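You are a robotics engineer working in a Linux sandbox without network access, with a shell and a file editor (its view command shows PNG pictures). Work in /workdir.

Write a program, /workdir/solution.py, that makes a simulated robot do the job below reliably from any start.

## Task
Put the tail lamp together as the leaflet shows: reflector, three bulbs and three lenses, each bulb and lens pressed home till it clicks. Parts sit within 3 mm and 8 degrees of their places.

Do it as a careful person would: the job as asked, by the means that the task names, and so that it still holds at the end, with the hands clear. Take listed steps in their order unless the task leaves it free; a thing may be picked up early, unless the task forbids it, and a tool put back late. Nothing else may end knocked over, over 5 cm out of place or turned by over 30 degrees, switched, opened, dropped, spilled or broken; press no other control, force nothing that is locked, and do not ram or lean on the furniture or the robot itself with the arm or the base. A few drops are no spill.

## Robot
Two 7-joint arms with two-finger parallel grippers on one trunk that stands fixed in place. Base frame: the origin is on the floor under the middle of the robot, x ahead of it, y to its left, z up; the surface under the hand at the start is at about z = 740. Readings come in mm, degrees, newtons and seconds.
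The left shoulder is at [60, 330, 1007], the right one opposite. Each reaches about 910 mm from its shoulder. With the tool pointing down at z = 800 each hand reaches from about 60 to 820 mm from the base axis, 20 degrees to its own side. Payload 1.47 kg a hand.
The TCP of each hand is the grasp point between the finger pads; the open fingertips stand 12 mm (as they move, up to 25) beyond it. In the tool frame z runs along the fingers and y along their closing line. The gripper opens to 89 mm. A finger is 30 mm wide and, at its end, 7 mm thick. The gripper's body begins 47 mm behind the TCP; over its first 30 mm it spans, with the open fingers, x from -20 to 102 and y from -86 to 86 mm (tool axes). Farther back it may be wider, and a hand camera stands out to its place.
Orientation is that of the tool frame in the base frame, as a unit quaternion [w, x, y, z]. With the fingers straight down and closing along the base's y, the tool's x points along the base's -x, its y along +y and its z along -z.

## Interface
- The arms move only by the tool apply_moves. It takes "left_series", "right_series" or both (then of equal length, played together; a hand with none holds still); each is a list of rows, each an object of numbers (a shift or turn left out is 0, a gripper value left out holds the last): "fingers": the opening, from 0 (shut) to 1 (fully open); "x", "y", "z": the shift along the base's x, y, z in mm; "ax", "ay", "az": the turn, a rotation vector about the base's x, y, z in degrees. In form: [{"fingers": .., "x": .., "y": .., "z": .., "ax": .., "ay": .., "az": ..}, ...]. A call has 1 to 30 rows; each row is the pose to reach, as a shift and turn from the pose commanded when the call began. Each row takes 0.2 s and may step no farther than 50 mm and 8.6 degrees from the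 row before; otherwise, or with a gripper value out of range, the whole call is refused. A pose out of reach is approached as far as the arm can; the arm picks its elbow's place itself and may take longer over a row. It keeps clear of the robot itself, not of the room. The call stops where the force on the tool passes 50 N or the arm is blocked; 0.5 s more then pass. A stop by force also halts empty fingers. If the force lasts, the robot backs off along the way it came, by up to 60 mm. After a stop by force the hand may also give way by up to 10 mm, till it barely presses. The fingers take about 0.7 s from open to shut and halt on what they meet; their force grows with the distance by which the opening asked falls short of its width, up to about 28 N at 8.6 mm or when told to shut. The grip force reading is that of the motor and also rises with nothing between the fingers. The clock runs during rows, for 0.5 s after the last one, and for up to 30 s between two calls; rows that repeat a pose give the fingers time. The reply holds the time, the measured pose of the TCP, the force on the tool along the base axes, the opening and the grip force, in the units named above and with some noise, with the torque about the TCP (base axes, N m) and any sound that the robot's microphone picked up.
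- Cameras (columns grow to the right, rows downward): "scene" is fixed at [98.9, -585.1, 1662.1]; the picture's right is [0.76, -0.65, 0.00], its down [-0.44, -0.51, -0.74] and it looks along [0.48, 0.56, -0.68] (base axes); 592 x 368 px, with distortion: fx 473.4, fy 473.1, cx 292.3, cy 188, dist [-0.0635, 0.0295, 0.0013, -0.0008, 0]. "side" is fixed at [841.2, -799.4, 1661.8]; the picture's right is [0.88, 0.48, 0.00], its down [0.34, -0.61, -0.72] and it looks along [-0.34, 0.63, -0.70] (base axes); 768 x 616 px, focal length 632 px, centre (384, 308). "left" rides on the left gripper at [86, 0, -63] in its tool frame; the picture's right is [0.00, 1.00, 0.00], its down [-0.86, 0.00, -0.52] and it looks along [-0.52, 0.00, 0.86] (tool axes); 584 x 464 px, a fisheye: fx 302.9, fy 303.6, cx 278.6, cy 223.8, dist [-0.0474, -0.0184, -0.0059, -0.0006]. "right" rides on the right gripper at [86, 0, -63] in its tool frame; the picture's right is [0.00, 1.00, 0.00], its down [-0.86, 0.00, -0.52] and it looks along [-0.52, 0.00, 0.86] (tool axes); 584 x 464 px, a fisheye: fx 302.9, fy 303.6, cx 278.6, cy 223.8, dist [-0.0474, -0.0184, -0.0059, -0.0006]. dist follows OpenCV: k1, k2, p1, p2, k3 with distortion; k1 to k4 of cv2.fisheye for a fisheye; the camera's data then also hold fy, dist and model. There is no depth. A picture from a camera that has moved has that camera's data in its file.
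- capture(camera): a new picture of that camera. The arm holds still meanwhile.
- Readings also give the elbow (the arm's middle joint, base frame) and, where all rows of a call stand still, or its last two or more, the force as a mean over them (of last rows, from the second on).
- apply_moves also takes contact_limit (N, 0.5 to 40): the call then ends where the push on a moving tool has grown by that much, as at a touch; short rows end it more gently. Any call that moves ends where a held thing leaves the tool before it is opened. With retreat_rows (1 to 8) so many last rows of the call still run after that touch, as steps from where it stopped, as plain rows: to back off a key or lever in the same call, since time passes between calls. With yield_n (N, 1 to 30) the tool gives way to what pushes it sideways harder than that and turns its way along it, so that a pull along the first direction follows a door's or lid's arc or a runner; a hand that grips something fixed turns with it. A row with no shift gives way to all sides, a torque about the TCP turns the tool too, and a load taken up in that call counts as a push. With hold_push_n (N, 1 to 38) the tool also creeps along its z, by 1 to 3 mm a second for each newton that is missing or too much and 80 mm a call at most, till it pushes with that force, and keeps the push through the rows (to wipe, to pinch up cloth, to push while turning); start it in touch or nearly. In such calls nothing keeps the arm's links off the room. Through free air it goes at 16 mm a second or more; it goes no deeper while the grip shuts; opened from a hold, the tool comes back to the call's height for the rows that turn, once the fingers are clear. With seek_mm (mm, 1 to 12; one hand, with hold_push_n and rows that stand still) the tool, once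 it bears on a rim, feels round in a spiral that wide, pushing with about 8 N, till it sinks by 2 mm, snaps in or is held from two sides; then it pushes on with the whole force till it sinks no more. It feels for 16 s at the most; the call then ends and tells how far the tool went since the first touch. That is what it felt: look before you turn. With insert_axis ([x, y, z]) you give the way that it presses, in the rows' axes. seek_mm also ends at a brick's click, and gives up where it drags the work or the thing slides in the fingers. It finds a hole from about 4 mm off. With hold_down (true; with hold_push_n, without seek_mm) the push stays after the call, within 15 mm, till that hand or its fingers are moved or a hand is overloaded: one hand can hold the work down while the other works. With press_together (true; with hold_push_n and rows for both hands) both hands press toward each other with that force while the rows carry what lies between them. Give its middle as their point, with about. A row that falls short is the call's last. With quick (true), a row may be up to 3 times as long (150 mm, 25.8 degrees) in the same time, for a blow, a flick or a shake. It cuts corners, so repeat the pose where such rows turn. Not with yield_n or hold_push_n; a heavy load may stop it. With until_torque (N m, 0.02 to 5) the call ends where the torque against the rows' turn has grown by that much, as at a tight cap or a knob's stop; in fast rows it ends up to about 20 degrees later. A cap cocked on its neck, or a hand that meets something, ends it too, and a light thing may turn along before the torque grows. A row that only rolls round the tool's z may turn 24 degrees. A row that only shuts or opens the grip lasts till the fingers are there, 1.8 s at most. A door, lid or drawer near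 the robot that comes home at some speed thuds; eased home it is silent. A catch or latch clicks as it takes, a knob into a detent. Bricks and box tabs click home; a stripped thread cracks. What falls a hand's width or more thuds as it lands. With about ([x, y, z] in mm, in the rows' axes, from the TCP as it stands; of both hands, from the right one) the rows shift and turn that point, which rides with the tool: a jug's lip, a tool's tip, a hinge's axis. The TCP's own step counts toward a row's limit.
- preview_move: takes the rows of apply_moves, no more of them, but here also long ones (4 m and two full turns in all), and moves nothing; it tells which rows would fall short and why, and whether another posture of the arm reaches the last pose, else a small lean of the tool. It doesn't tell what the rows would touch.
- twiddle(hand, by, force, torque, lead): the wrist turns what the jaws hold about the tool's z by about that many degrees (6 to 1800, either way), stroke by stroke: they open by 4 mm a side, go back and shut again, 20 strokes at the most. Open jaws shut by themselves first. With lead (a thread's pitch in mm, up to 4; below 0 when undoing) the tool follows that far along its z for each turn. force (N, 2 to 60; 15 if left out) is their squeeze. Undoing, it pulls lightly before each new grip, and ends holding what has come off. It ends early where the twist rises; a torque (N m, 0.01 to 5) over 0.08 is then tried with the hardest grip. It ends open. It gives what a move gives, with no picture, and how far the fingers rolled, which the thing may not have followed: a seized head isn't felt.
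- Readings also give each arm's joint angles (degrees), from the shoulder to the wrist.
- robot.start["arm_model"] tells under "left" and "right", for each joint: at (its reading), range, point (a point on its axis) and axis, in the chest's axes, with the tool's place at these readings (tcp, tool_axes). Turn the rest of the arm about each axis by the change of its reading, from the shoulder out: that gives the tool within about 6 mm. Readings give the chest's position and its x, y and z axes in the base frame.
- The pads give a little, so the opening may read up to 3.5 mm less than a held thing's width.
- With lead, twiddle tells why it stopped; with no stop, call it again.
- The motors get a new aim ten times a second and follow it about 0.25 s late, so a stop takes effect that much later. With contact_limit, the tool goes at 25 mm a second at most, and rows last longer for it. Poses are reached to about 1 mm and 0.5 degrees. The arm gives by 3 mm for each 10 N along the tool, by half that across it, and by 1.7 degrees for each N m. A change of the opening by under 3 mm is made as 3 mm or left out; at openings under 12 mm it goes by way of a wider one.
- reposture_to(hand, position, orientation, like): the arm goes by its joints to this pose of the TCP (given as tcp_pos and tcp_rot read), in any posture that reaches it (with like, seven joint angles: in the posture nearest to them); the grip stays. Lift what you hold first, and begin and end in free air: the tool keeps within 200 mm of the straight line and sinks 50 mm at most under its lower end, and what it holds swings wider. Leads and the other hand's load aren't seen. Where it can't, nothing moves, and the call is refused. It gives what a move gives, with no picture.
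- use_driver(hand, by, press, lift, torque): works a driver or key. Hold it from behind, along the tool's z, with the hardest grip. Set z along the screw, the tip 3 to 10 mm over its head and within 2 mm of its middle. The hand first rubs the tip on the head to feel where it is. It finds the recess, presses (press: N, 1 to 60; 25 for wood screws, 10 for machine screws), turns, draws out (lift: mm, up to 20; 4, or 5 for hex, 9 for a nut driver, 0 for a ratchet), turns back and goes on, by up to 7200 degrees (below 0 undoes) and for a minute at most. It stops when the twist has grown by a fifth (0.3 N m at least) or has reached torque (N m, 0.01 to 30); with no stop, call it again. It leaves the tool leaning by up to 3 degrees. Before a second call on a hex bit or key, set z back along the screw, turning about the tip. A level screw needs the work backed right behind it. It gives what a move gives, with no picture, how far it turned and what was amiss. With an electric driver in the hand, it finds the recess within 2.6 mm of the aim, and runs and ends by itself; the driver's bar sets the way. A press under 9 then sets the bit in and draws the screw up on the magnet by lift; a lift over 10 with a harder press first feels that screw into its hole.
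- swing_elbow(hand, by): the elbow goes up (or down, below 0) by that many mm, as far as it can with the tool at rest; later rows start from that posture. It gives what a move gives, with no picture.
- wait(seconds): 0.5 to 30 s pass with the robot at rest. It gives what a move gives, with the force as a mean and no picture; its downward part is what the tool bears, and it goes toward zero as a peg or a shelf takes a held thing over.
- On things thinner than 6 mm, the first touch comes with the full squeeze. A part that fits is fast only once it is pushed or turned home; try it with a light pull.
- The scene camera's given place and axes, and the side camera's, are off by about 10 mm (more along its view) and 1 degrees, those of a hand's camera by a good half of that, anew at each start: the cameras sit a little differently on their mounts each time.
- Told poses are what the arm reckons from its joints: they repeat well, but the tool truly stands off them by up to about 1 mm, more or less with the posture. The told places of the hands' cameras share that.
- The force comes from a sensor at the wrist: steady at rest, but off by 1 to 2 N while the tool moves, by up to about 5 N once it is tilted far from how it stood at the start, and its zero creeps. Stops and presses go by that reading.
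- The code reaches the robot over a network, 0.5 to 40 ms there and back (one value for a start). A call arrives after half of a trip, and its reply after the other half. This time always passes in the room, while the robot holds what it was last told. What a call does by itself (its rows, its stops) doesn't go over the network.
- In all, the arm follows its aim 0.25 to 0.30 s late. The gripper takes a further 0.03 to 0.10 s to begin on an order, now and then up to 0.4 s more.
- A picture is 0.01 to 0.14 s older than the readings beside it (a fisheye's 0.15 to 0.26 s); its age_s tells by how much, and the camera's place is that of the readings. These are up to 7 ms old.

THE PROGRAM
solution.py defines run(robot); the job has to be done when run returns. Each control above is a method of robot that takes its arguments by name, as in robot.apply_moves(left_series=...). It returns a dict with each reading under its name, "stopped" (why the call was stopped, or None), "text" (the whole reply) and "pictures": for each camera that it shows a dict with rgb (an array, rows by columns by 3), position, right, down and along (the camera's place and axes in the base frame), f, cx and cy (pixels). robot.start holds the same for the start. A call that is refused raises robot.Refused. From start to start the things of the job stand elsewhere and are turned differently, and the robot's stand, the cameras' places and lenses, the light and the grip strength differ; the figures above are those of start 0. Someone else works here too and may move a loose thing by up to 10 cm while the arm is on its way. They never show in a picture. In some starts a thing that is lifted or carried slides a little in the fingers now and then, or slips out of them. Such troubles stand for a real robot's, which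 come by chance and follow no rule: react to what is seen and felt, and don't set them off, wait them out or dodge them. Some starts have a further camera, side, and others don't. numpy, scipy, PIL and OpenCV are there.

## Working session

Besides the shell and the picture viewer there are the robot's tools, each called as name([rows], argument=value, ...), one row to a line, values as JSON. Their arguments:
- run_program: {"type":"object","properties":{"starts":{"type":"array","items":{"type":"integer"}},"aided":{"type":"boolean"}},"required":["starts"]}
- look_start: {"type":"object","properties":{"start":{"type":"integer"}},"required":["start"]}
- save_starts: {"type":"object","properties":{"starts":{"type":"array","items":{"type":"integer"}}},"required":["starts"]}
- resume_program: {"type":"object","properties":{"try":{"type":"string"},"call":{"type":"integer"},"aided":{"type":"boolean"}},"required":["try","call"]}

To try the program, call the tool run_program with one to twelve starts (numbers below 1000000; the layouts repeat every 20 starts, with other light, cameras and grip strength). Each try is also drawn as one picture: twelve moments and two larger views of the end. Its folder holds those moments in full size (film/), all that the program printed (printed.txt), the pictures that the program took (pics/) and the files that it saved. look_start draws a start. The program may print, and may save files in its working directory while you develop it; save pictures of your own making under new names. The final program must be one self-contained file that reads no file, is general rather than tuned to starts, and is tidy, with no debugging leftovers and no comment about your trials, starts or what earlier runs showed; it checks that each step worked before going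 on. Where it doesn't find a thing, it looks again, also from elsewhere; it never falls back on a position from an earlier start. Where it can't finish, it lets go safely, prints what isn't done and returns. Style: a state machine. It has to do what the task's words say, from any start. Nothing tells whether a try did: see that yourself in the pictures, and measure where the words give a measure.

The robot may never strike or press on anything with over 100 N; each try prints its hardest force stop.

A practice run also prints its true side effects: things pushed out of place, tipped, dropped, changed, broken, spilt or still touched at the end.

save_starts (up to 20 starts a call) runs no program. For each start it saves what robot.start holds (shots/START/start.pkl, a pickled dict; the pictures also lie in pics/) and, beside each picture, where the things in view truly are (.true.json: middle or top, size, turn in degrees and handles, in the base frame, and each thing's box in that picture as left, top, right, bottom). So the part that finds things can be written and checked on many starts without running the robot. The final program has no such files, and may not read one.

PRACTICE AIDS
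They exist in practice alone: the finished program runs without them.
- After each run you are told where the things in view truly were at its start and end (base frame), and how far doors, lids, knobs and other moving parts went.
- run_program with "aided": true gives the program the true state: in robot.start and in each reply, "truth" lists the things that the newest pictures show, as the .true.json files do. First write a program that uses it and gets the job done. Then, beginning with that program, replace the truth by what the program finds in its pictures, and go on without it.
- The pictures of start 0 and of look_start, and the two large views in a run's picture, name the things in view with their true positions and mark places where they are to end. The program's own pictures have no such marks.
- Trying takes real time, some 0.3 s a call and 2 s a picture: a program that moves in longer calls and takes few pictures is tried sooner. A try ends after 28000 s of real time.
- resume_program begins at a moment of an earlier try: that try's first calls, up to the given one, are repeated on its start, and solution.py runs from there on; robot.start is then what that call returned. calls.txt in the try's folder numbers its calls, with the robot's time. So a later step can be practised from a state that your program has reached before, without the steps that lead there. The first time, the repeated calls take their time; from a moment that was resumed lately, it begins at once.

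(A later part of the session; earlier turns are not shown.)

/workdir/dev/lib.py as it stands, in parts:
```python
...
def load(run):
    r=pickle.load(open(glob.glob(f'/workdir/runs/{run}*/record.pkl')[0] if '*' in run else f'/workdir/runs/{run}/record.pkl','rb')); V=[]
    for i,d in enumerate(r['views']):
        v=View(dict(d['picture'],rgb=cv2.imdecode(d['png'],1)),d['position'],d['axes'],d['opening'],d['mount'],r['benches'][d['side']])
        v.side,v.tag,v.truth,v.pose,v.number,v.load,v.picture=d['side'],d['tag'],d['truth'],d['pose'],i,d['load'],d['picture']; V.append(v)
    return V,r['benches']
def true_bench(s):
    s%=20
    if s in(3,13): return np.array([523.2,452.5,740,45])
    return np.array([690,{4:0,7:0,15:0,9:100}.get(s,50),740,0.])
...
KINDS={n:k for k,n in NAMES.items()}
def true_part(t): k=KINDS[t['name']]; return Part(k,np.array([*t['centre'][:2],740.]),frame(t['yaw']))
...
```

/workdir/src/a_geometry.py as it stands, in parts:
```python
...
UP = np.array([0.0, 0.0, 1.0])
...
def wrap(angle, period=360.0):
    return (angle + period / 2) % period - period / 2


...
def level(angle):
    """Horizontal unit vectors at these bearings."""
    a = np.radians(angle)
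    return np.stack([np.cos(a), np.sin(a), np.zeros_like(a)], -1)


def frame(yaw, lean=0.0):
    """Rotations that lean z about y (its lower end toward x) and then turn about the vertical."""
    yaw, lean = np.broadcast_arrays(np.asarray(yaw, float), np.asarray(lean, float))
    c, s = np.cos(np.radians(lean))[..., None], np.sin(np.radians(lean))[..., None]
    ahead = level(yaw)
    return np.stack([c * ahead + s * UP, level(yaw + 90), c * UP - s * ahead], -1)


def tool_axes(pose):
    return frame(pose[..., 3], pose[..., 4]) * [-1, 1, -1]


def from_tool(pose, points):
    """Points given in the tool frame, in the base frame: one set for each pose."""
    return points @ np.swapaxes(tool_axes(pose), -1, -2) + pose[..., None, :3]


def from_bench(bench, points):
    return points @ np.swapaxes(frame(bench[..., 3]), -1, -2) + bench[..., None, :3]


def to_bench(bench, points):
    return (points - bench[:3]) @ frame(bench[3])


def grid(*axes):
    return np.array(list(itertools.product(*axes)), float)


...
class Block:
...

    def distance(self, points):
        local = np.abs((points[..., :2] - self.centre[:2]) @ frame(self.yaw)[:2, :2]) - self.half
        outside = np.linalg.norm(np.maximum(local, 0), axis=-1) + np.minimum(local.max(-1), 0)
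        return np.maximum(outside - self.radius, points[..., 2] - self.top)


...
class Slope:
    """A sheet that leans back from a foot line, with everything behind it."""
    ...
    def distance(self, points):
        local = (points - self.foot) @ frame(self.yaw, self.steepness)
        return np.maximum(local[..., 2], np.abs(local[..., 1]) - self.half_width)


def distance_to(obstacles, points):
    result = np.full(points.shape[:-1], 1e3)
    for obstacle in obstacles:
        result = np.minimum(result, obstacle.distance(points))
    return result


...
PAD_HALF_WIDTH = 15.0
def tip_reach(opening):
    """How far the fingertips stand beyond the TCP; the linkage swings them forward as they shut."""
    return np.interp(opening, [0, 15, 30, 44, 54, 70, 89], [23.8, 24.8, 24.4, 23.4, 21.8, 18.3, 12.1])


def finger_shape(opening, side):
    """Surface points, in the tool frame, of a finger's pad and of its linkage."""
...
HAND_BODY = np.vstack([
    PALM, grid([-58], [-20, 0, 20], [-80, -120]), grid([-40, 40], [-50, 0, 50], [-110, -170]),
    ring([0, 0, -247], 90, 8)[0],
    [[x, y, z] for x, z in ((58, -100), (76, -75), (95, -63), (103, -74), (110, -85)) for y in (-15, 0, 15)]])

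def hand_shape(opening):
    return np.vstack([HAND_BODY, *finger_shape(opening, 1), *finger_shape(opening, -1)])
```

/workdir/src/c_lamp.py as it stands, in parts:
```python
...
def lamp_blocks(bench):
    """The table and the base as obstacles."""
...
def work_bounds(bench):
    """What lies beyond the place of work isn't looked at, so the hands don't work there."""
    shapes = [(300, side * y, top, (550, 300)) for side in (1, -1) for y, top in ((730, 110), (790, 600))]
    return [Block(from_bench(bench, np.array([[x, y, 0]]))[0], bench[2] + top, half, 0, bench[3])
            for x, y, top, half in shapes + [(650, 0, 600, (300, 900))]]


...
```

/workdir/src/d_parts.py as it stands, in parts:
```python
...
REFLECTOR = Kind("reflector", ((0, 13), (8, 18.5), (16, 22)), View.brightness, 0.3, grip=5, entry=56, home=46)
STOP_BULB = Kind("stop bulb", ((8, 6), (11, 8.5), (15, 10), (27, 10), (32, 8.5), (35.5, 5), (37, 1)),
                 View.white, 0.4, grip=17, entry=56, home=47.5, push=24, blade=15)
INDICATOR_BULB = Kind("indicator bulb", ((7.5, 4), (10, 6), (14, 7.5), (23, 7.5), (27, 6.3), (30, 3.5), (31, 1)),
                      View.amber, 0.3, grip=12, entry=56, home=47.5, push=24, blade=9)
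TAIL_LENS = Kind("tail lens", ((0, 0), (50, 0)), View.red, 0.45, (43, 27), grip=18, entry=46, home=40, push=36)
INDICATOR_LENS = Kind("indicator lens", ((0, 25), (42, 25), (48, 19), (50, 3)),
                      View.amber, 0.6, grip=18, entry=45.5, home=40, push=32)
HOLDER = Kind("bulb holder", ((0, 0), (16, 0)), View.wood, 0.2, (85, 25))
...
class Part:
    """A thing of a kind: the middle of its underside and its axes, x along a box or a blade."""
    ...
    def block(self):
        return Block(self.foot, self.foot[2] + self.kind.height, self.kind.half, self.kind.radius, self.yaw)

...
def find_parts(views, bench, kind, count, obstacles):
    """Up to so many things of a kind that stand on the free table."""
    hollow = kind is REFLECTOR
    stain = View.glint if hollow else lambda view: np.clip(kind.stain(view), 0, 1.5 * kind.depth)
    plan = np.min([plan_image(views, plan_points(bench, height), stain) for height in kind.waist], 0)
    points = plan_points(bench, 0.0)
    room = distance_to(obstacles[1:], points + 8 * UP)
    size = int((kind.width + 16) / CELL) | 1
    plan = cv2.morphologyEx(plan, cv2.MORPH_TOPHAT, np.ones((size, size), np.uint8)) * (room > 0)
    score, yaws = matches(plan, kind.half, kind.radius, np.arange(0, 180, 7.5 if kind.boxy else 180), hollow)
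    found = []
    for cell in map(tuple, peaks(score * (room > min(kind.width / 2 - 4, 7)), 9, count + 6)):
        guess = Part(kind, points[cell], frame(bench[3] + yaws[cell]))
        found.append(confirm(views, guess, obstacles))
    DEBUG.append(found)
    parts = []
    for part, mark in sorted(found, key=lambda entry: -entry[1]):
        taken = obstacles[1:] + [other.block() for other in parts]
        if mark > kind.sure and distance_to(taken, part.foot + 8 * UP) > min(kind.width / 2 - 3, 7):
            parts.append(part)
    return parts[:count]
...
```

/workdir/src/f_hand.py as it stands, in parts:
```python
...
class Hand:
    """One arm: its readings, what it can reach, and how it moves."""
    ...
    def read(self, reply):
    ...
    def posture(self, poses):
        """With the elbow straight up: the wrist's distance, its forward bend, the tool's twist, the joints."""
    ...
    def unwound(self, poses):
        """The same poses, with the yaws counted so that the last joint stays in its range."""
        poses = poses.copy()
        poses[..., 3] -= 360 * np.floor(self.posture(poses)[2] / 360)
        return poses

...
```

```bash
cd /workdir && sed -i 's/count + 6)/count + 3)/' src/d_parts.py && python3 - <<'E'
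s=open('src/a_geometry.py').read()
a=s.index('def hand_shape')
s=s[:a]+'''def hand_pieces(opening):
    """The pads, and the rest of the hand."""
    pads, links = zip(finger_shape(opening, 1), finger_shape(opening, -1))
    return np.vstack(pads), np.vstack([HAND_BODY, *links])


def hand_shape(opening):
    return np.vstack(hand_pieces(opening))
'''
s=s.replace('''    def distance(self, points):
        local = np.abs(''','''    def distance(self, points):
        local = np.abs(''')
open('src/a_geometry.py','w').write(s)
E
cat > src/g_plan.py <<'E'
# ---------------------------------------------------------------- choosing a grasp

FINGER_ROOM = 12.0
HOVER = 30.0
PITCHES = np.arange(-40, 41, 5.0)


@dataclass
class Grasp:
    hand: Hand
    pick: np.ndarray
    place: np.ndarray
    merit: float


def grasp_poses(part, yaws, pitches):
    """The tool poses that put the pads on a standing part, as low as its place on the lamp allows."""
    kind = part.kind
    across = np.clip(pitches / 3, -9, 9)
    height = kind.grip + np.abs(np.sin(np.radians(pitches))) * (PAD_HALF_WIDTH - np.abs(across))
    poses = np.c_[part.foot + np.outer(height, UP), yaws, pitches]
    axes = tool_axes(poses)
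    poses[:, :3] -= across[:, None] * axes[..., 0] + tip_reach(kind.width) * axes[..., 2]
    return poses


def grasp_merits(hand, poses, part, support, others):
    """Room and ease of these poses round a part; minus infinity where one won't do."""
    ease = np.minimum(hand.ease(poses), hand.ease(poses + [0, 0, HOVER, 0, 0]))
    merits = np.full(len(poses), -np.inf)
    pads, body = (from_tool(poses[ease > 0], piece) for piece in hand_pieces(part.kind.width + FINGER_ROOM))
    room = np.minimum(distance_to(others, pads).min(1), distance_to(support + others + [part.block()], body).min(1) - 2)
    fits = (room > 1.5) & (distance_to(support, pads).min(1) > 1)
    merits[ease > 0] = np.where(fits, 1.5 * np.minimum(room, 8) + 0.3 * np.minimum(ease[ease > 0], 24), -np.inf)
    return merits


def plan_grasp(hands, part, goal, support, others, keyed):
    """The best way for one of the hands to take a part and set it down at a goal, or None.

    The support is what the pads may come near: the table, the lamp and what is fitted on it.
    """
    yaws = part.yaw + np.arange(0, 360, 180 if part.kind.boxy else 7.5)
    turns = grid(yaws, PITCHES)
    best = None
    for hand in hands:
        picks = hand.unwound(grasp_poses(part, *turns.T))
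        places = hand.unwound(grasp_poses(goal, turns[:, 0] + goal.yaw - part.yaw, turns[:, 1]))
        at_pick, at_place = (grasp_merits(hand, poses, thing, support, others).reshape(len(yaws), -1)
                             for poses, thing in ((picks, part), (places, goal)))
        merits = np.minimum(at_pick[:, None], at_place) + 0.2 * (at_pick[:, None] + at_place)
        merits -= 0.15 * np.abs(PITCHES) + 0.002 * PITCHES ** 2
        shape = len(yaws), len(PITCHES), 5
        picks, places = picks.reshape(shape), places.reshape(shape)
        merits -= 0.004 * np.abs(picks[:, None, :, 3] - places[..., 3])
        if keyed:
            merits[np.abs(wrap(yaws[:, None] - yaws, 180)) > 1] = -np.inf
        i, j, k = np.unravel_index(merits.argmax(), merits.shape)
        if merits[i, j, k] > (best.merit if best else -np.inf):
            best = Grasp(hand, picks[i, k], places[j, k], merits[i, j, k])
    return best
E
cat > dev/t14.py <<'E'
from lib import *
L=pickle.load(open('dev/layouts.pkl','rb'))
class Rb: pass
r=Rb(); r.start=pickle.load(open(f'shots/0/start.pkl','rb')); H=[Hand(r,'left'),Hand(r,'right')]
rng=np.random.default_rng(int(sys.argv[1])); move=len(sys.argv)>2
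for s in range(20):
    b=true_bench(s); P=[true_part(t) for t in L[s] if t['name'] in KINDS and t['name']!='bulb holder']
    fix=[Part(HOLDER,from_bench(b,np.array([[-105,-170,0.]]))[0],frame(b[3]+90)).block(),Slope(from_bench(b,np.array([[165,20,0.]]))[0],b[3]-5,215)]+work_bounds(b)
    sup=lamp_blocks(b); o=''; t=time.time()
    for k,ys in((REFLECTOR,[0]),(STOP_BULB,[0]),(INDICATOR_BULB,[100,-100]),(TAIL_LENS,[0]),(INDICATOR_LENS,[100,-100])):
        Q=sorted([p for p in P if p.kind is k],key=lambda p:-to_bench(b,p.foot)[1])
        for p,y in zip(Q,ys):
            P.remove(p); oth=fix+[q.block() for q in P]
            if move:
                for _ in range(50):
                    f=p.foot+level(rng.uniform(0,360))*rng.uniform(30,100); l=to_bench(b,f)
                    if distance_to(oth+sup[1:],f+UP)>k.radius+np.hypot(*k.half)+12 and l[0]>-170 and l[1]>-320: p=Part(k,f,frame(rng.uniform(0,360))); break
            g=Part(k,from_bench(b,np.array([[0,y,k.home]]))[0],frame(b[3]+90))
            G=plan_grasp(H,p,g,sup,oth,k.keyed); sup=sup+[g.block()]
            o+=' | '+('NONE%s'%p.foot[:2].round() if G is None else '%s%+3.0f %3.0f>%3.0f %2.0f'%(G.hand.side[0],G.pick[4],G.hand.posture(G.pick)[2],G.hand.posture(G.place)[2],G.merit))
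    print('%2d'%s,o)
print(time.time()-t)
E
python3 dev/t14.py 0; python3 dev/t14.py 1 m | grep -o 'NONE[^|]*'
```

```text
 0  | l -5 218>214 26 | r-15 212>179 24 | l +0 122>106 27 | r -5  32>107 26 | l -5  72>110 26 | r+30  75> 41 21 | r-10 157>134 25
 1  | l +5 282>283 26 | r-15 159>141 24 | l-20 157> 80 23 | r -5 169>107 26 | l -5 159>110 26 | l +0 315>308 27 | r -5 247>234 26
 2  | l -5  88>110 26 | r-25 122>245 22 | l+15  29> 83 24 | r+10 164> 51 25 | l -5 101>110 26 | l +0 255>248 27 | r -5 163>154 26
 3  | l +0 304>330 27 | l +0  35>120 27 | l +0 141>109 27 | l +0  70>129 27 | l +0  88>120 26 | l +0 278>251 27 | NONE[815. 434.]
 4  | l-10  99>126 25 | l+10 248>306 25 | l +0 149>110 27 | r +0 151> 70 27 | l+15 253>286 24 | r-20 235>195 23 | r +0 142>122 27
 5  | l -5 154>173 26 | l +5  90> 42 26 | r-30 115>195 20 | r -5 240>130 26 | l -5  86>110 26 | l +0  37> 31 27 | r -5 185>170 26
 6  | l +5 325>329 26 | r-15 152>169 24 | l +0 324>323 27 | r -5  45>107 26 | l -5  57>110 26 | l-30 209> 90 20 | r +5  45> 31 26
 7  | l+10  27> 49 25 | r-10  63>131 25 | l +0 111>155 27 | r-15 139>214 24 | l+15 220>286 24 | l +0 189>178 27 | r-25 209>239 22
 8  | l -5 181>198 25 | l -5 156>110 26 | r-25 151>180 20 | r -5 111>187 26 | l -5 136>110 26 | r+30  93> 41 21 | r +5  51> 31 26
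 9  | l -5 155>177 26 | l +0 172>110 27 | l +0  58>102 27 | r+10 260>311 25 | l +0 201>290 27 | l-10 153>157 25 | l+10 283>306 25
10  | l +5  31> 50 26 | l+10  34> 84 25 | l +0 121>106 27 | r -5 129>170 26 | l +5 217>290 26 | r-35 252>240 19 | r +5  44> 31 26
11  | l -5  98>118 26 | l -5 161>110 26 | l +0 228>286 27 | r -5 264>250 26 | l +5 252>290 26 | l-20 192>195 22 | r +5 324>318 26
12  | l +5  27> 50 26 | r-15  91>141 24 | l +0 125>106 27 | r -5 280>250 26 | l +5 230>290 26 | l +0 324>316 27 | r-10 173>160 25
13  | l +0  70> 98 27 | l +0 301>300 27 | l +0 267>289 27 | l +0 240>129 27 | l +5 111>126 26 | l +0 306>289 27 | l +5  33> 28 26
14  | l -5 166>165 26 | l -5  69>110 26 | l-25 139> 99 22 | r -5 268>250 26 | l -5 156>110 26 | l-20 199>195 21 | r+10 318>306 25
15  | l-10  90>126 25 | r-20 162>121 23 | l +0 297>290 27 | r +0 157> 70 27 | l+15 279>286 24 | r-20 210>174 23 | r +5 311>298 26
16  | l +5  32> 50 26 | l-15 168>254 24 | l +0 285>286 27 | r+20 100> 33 23 | l -5  51>110 26 | l-15 209>203 13 | r +5  60> 47 26
17  | l +5 293>321 26 | r+15 297>321 24 | l +0 321>286 27 | r -5 214>250 26 | l -5  76>110 26 | l-20 184>168 16 | r -5 246>234 26
18  | l +5  30> 50 26 | r-25 144>205 22 | r+25 164>337 18 | r -5 246>250 26 | l -5  30>110 26 | l +0 155>143 27 | r -5 168>162 26
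19  | l +5  36> 58 26 | l +5 132> 42 26 | l-30 142> 85 20 | r +5  80> 70 26 | l +5 239>290 26 | l +0 334>323 27 | r -5 178>170 26
1.7454833984375
NONE[792. 325.] 
NONE[628. -40.] 
```

```bash
cd /workdir && ls src dev && wc -l src/*.py && cat dev/build.sh && cat src/a_geometry.py src/b_view.py
```

```text
dev:
base.py
build.sh
cam.py
dev_list.py
dev_mont.py
edge.py
ex1.py
fk.py
last.sh
layouts.pkl
layouts.py
lib.py
overlay.py
show.py
t1.py
t10.py
t11.py
t12.py
t13.py
t14.py
t2.py
t3.py
t4.py
t5.py
t6.py
t7.py
t8.py
t9.py

src:
a_geometry.py
b_view.py
c_lamp.py
d_parts.py
f_hand.py
g_plan.py
h_job.py
  180 src/a_geometry.py
  130 src/b_view.py
  134 src/c_lamp.py
  213 src/d_parts.py
  187 src/f_hand.py
   61 src/g_plan.py
   93 src/h_job.py
  998 total
#!/bin/bash
# build.sh [overlay files...]
cd /workdir
python3 - "$@" <<'P'
import glob,sys
parts=[open(f).read().strip('\n') for f in sorted(glob.glob('src/*.py'))]
s='\n\n\n'.join(parts)+'\n'
for f in sys.argv[1:]: s+=open(f).read()
compile(s,'solution.py','exec')
open('solution.py','w').write(s); print(len(s.split('\n')),'lines')
P
"""Put the tail lamp together: reflector, stop bulb, indicator bulbs, tail lens, indicator lenses.

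Lengths are mm, angles degrees, forces N. A tool pose is [x, y, z, yaw, pitch]: at yaw 0 and
pitch 0 the fingers point down with the hand camera on the robot's side; a positive pitch leans
the fingers away from the camera, so the pads always stay upright. A bench pose is
[x, y, z, heading]: the lamp's middle at table height, its x axis across the lamp and away from
the robot. Heights in the models count from the table, or from a part's own foot.
"""
import itertools
from dataclasses import dataclass, replace
from functools import cached_property

import cv2
import numpy as np
from scipy.ndimage import gaussian_filter1d
from scipy.optimize import least_squares
from scipy.spatial.transform import Rotation

UP = np.array([0.0, 0.0, 1.0])
TABLE_Z = 740.0


# ---------------------------------------------------------------- geometry

def wrap(angle, period=360.0):
    return (angle + period / 2) % period - period / 2


def unit(v):
    return v / (np.linalg.norm(v, axis=-1, keepdims=True) + 1e-12)


def dot(a, b):
    return (a * b).sum(-1)


def bearing(v):
    return np.degrees(np.arctan2(v[..., 1], v[..., 0]))


def triangle_angle(a, b, opposite):
    return np.degrees(np.arccos(np.clip((a * a + b * b - opposite ** 2) / (2 * a * b), -1, 1)))


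def level(angle):
    """Horizontal unit vectors at these bearings."""
    a = np.radians(angle)
    return np.stack([np.cos(a), np.sin(a), np.zeros_like(a)], -1)


def frame(yaw, lean=0.0):
    """Rotations that lean z about y (its lower end toward x) and then turn about the vertical."""
    yaw, lean = np.broadcast_arrays(np.asarray(yaw, float), np.asarray(lean, float))
    c, s = np.cos(np.radians(lean))[..., None], np.sin(np.radians(lean))[..., None]
    ahead = level(yaw)
    return np.stack([c * ahead + s * UP, level(yaw + 90), c * UP - s * ahead], -1)


def tool_axes(pose):
    return frame(pose[..., 3], pose[..., 4]) * [-1, 1, -1]


def from_tool(pose, points):
    """Points given in the tool frame, in the base frame: one set for each pose."""
    return points @ np.swapaxes(tool_axes(pose), -1, -2) + pose[..., None, :3]


def from_bench(bench, points):
    return points @ np.swapaxes(frame(bench[..., 3]), -1, -2) + bench[..., None, :3]


def to_bench(bench, points):
    return (points - bench[:3]) @ frame(bench[3])


def grid(*axes):
    return np.array(list(itertools.product(*axes)), float)


def ring(centre, radius, count):
    """Points of a level circle, anticlockwise, and their tangents."""
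    angles = np.arange(count) * 360.0 / count
    return np.add(centre, radius * level(angles)), level(angles + 90)


def rectangle(centre, size, counts, span):
    """Points on the sides of a level rectangle, anticlockwise, and their tangents."""
    points, tangents = [], []
    for side in range(4):
        out, along = level(90.0 * side), level(90.0 * side + 90)
        count = counts[side % 2]
        for t in np.linspace(-span, span, count) if count > 1 else [0.0]:
            points.append(np.add(centre, (out * size[side % 2] + along * t * size[1 - side % 2]) / 2))
            tangents.append(along)
    return np.array(points), np.array(tangents)


@dataclass
class Block:
    """An upright obstacle: a rectangle of these half sizes, grown by a radius, up to a top."""
    centre: np.ndarray
    top: float
    half: tuple = (0.0, 0.0)
    radius: float = 0.0
    yaw: float = 0.0

    def distance(self, points):
        local = np.abs((points[..., :2] - self.centre[:2]) @ frame(self.yaw)[:2, :2]) - self.half
        outside = np.linalg.norm(np.maximum(local, 0), axis=-1) + np.minimum(local.max(-1), 0)
        return np.maximum(outside - self.radius, points[..., 2] - self.top)


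@dataclass
class Slope:
    """A sheet that leans back from a foot line, with everything behind it."""
    foot: np.ndarray
    yaw: float
    half_width: float
    steepness: float = 60.0

    def distance(self, points):
        local = (points - self.foot) @ frame(self.yaw, self.steepness)
        return np.maximum(local[..., 2], np.abs(local[..., 1]) - self.half_width)


def distance_to(obstacles, points):
    result = np.full(points.shape[:-1], 1e3)
    for obstacle in obstacles:
        result = np.minimum(result, obstacle.distance(points))
    return result


def in_sight(eye, points, obstacles):
    """Whether the lines from the points to the eye pass all obstacles."""
    steps = np.arange(3.0, 170.0, 6.0)[:, None]
    line = eye - points
    reach = np.minimum(steps, np.linalg.norm(line, axis=-1)[..., None, None])
    return distance_to(obstacles, points[..., None, :] + reach * unit(line)[..., None, :]).min(-1) > 0


# ---------------------------------------------------------------- the hand's shape

CAMERA_AT = np.array([86.0, 0.0, -63.0])
CAMERA_AXES = Rotation.from_matrix(np.array([[0, 1, 0], [-.855, 0, -.518], [-.518, 0, .855]]).T).as_matrix()
FULL_OPENING = 89.0
PAD_HALF_WIDTH = 15.0


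def tip_reach(opening):
    """How far the fingertips stand beyond the TCP; the linkage swings them forward as they shut."""
    return np.interp(opening, [0, 15, 30, 44, 54, 70, 89], [23.8, 24.8, 24.4, 23.4, 21.8, 18.3, 12.1])


def finger_shape(opening, side):
    """Surface points, in the tool frame, of a finger's pad and of its linkage."""
    gap, tip = opening / 2, tip_reach(opening)
    knuckle = np.array([59 + 0.32 * opening, -36 - 0.33 * opening])
    root = np.array([gap + 15, tip - 42])
    pad = np.vstack([grid(np.linspace(-15, 15, 5), [gap, gap + 7], [tip]),
                     grid(np.linspace(-15, 15, 3), [gap, gap + 13], tip - np.array([9, 20, 31, 42]))])
    link = [[x, *(root + t * (knuckle - root))] for x in (-14, 0, 14) for t in np.linspace(0, 1, 5)]
    link += [[x, gap * 0.4, -47] for x in (-14, 14)] + [[x, gap, tip - 42] for x in (-14, 14)]
    return pad * [1, side, 1], np.array(link) * [1, side, 1]


PALM = grid([-26, 0, 26], np.linspace(-53, 53, 9), [-47])
HAND_BODY = np.vstack([
    PALM, grid([-58], [-20, 0, 20], [-80, -120]), grid([-40, 40], [-50, 0, 50], [-110, -170]),
    ring([0, 0, -247], 90, 8)[0],
    [[x, y, z] for x, z in ((58, -100), (76, -75), (95, -63), (103, -74), (110, -85)) for y in (-15, 0, 15)]])


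def hand_pieces(opening):
    """The pads, and the rest of the hand."""
    pads, links = zip(finger_shape(opening, 1), finger_shape(opening, -1))
    return np.vstack(pads), np.vstack([HAND_BODY, *links])


def hand_shape(opening):
    return np.vstack(hand_pieces(opening))
# ---------------------------------------------------------------- pictures

TABLE_SPOTS = grid(np.arange(-170, 130, 7), np.arange(-320, 400, 7), [0])


class View:
    """A hand camera's picture with the tool pose that it was taken from.

    The mount (shift and turn of the camera in its own axes) is the hand's and is shared, so
    that every picture gains from a better calibration.
    """

    def __init__(self, picture, position, axes, opening, mount, bench=None):
        self.position, self.axes, self.opening, self.mount, self.bench = position, axes, opening, mount, bench
        self.focal = np.array([picture["f"], picture.get("fy", picture["f"])])
        self.centre = np.array([picture["cx"], picture["cy"]])
        self.bend = np.append(np.asarray(picture["dist"], float)[3::-1], 1.0)
        self.rgb = picture["rgb"]
        self.open = self.unhidden()

    @property
    def eye(self):
        return self.position + self.axes @ (CAMERA_AT + CAMERA_AXES @ self.mount[:3])

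    @property
    def camera_axes(self):
        return self.axes @ CAMERA_AXES @ Rotation.from_rotvec(self.mount[3:], degrees=True).as_matrix()

    def project(self, points):
        local = (points - self.eye) @ self.camera_axes
        off_axis = np.hypot(local[..., 0], local[..., 1]) + 1e-9
        angle = np.minimum(np.arctan2(off_axis, local[..., 2]), 1.4)
        scale = angle * np.polyval(self.bend, angle ** 2) / off_axis
        return local[..., :2] * scale[..., None] * self.focal + self.centre

    def rays(self, pixels):
        plane = (pixels - self.centre) / self.focal
        angle = bent = np.linalg.norm(plane, axis=-1, keepdims=True)
        for _ in range(8):
            angle = bent / np.polyval(self.bend, angle ** 2)
        return np.concatenate([unit(plane) * np.sin(angle), np.cos(angle)], -1) @ self.camera_axes.T

    def unhidden(self):
        """The pixels inside the lens circle that the hand itself doesn't cover."""
        rows, columns = np.indices(self.rgb.shape[:2])
        radius = np.hypot(columns - self.centre[0], rows - self.centre[1])
        mask = (radius < 0.965 * self.focal[0]).astype(np.uint8)
        palm = np.vstack([PALM, PALM * [1, 1.6, 1] - [0, 0, 30]])
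        for shape in (palm, *finger_shape(self.opening, 1), *finger_shape(self.opening, -1)):
            corners = self.project(shape @ self.axes.T + self.position).round().astype(np.int32)
            cv2.fillConvexPoly(mask, cv2.convexHull(corners), 0)
        margin = 7 if self.mount.any() else 25
        return cv2.erode(mask, np.ones((margin, margin), np.uint8), borderValue=0)

    def sees(self, points):
        return sample(self.open, self.project(points), cv2.INTER_NEAREST) > 0

    @cached_property
    def colours(self):
        """Red, green and blue as multiples of the table's grey."""
        rgb = self.rgb.astype(np.float32)
        pale = rgb[self.open > 0]
        if self.bench is not None:
            table = from_bench(self.bench, TABLE_SPOTS)
            table = table[self.sees(table)]
            pale = sample(rgb, self.project(table)) if len(table) > 200 else pale
        return rgb / np.maximum(np.median(pale, 0), 10)

    def contrast(self, first, second):
        a, b = self.colours[..., first], self.colours[..., second]
        return (a - b) / (a + b + 0.25)

    def brightness(self):
        return np.log(self.colours.mean(2) + 0.12)

    def warmth(self):
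        """Red against blue: 0 for grey, 0.12 for paper, 0.2 for wood, more for amber and red."""
        return self.contrast(0, 2)

    def amber(self):
        return np.minimum(self.warmth(), 1.4 * self.contrast(1, 2))

    def red(self):
        return self.contrast(0, 1) - 0.5 * np.abs(self.contrast(1, 2))

    def white(self):
        return self.brightness() - 3 * np.abs(self.warmth())

    def wood(self):
        return 0.2 - np.minimum(np.abs(self.warmth() - 0.2), 0.25)

    def glint(self):
        """Thin bright lines, such as a polished rim."""
        brightness = self.brightness()
        return np.clip(brightness - cv2.GaussianBlur(brightness, (0, 0), 2.5), 0, 0.12)


def sample(image, pixels, how=cv2.INTER_LINEAR):
    flat = pixels.reshape(-1, 2).astype(np.float32)
    padded = np.pad(flat, ((0, -len(flat) % 256), (0, 0))).reshape(-1, 256, 2)
    values = cv2.remap(image, padded, None, how)
    return values.reshape(-1, *image.shape[2:])[:len(flat)].reshape(pixels.shape[:-1] + image.shape[2:])


def peaks(score, window, count):
    """Row and column of the highest local maxima."""
    score = score.astype(np.float32)
    found = np.argwhere((score >= cv2.dilate(score, np.ones((window, window), np.uint8))) & (score > 0))
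    return found[np.argsort(-score[tuple(found.T)])[:count]]


def find_edges(image, pixels, normals, reach, sign):
    """The steepest step along each normal: its offset in pixels and its slope.

    The sign is 1 where the image must fall along the normal, -1 where it must rise, 0 for any change.
    """
    offsets = np.arange(-reach - 2, reach + 2.01, 0.25)
    line = pixels[:, None] + offsets[:, None] * normals[:, None]
    aside = 0.7 * normals[:, None, ::-1] * [1, -1]
    profile = sum(sample(image, line + k * aside, cv2.INTER_CUBIC) for k in (-1, 0, 1)) / 3
    slope = 4 * gaussian_filter1d(profile, 2.5, axis=1, order=1)
    slope = (-sign * slope if sign else np.linalg.norm(np.atleast_3d(slope), axis=2))[:, 7:-7]
    offsets = offsets[8:-8]
    before, here, after = slope[:, :-2], slope[:, 1:-1], slope[:, 2:]
    crest = here * (here >= before) * (here >= after)
    best = np.arange(len(pixels)), np.argmax(crest * (1 - 0.35 * (offsets / reach) ** 2), 1)
    shift = (before[best] - after[best]) / (2 * (before[best] - 2 * here[best] + after[best]) - 1e-9)
    return offsets[best[1]] + 0.25 * np.clip(shift, -1, 1), crest[best]
```

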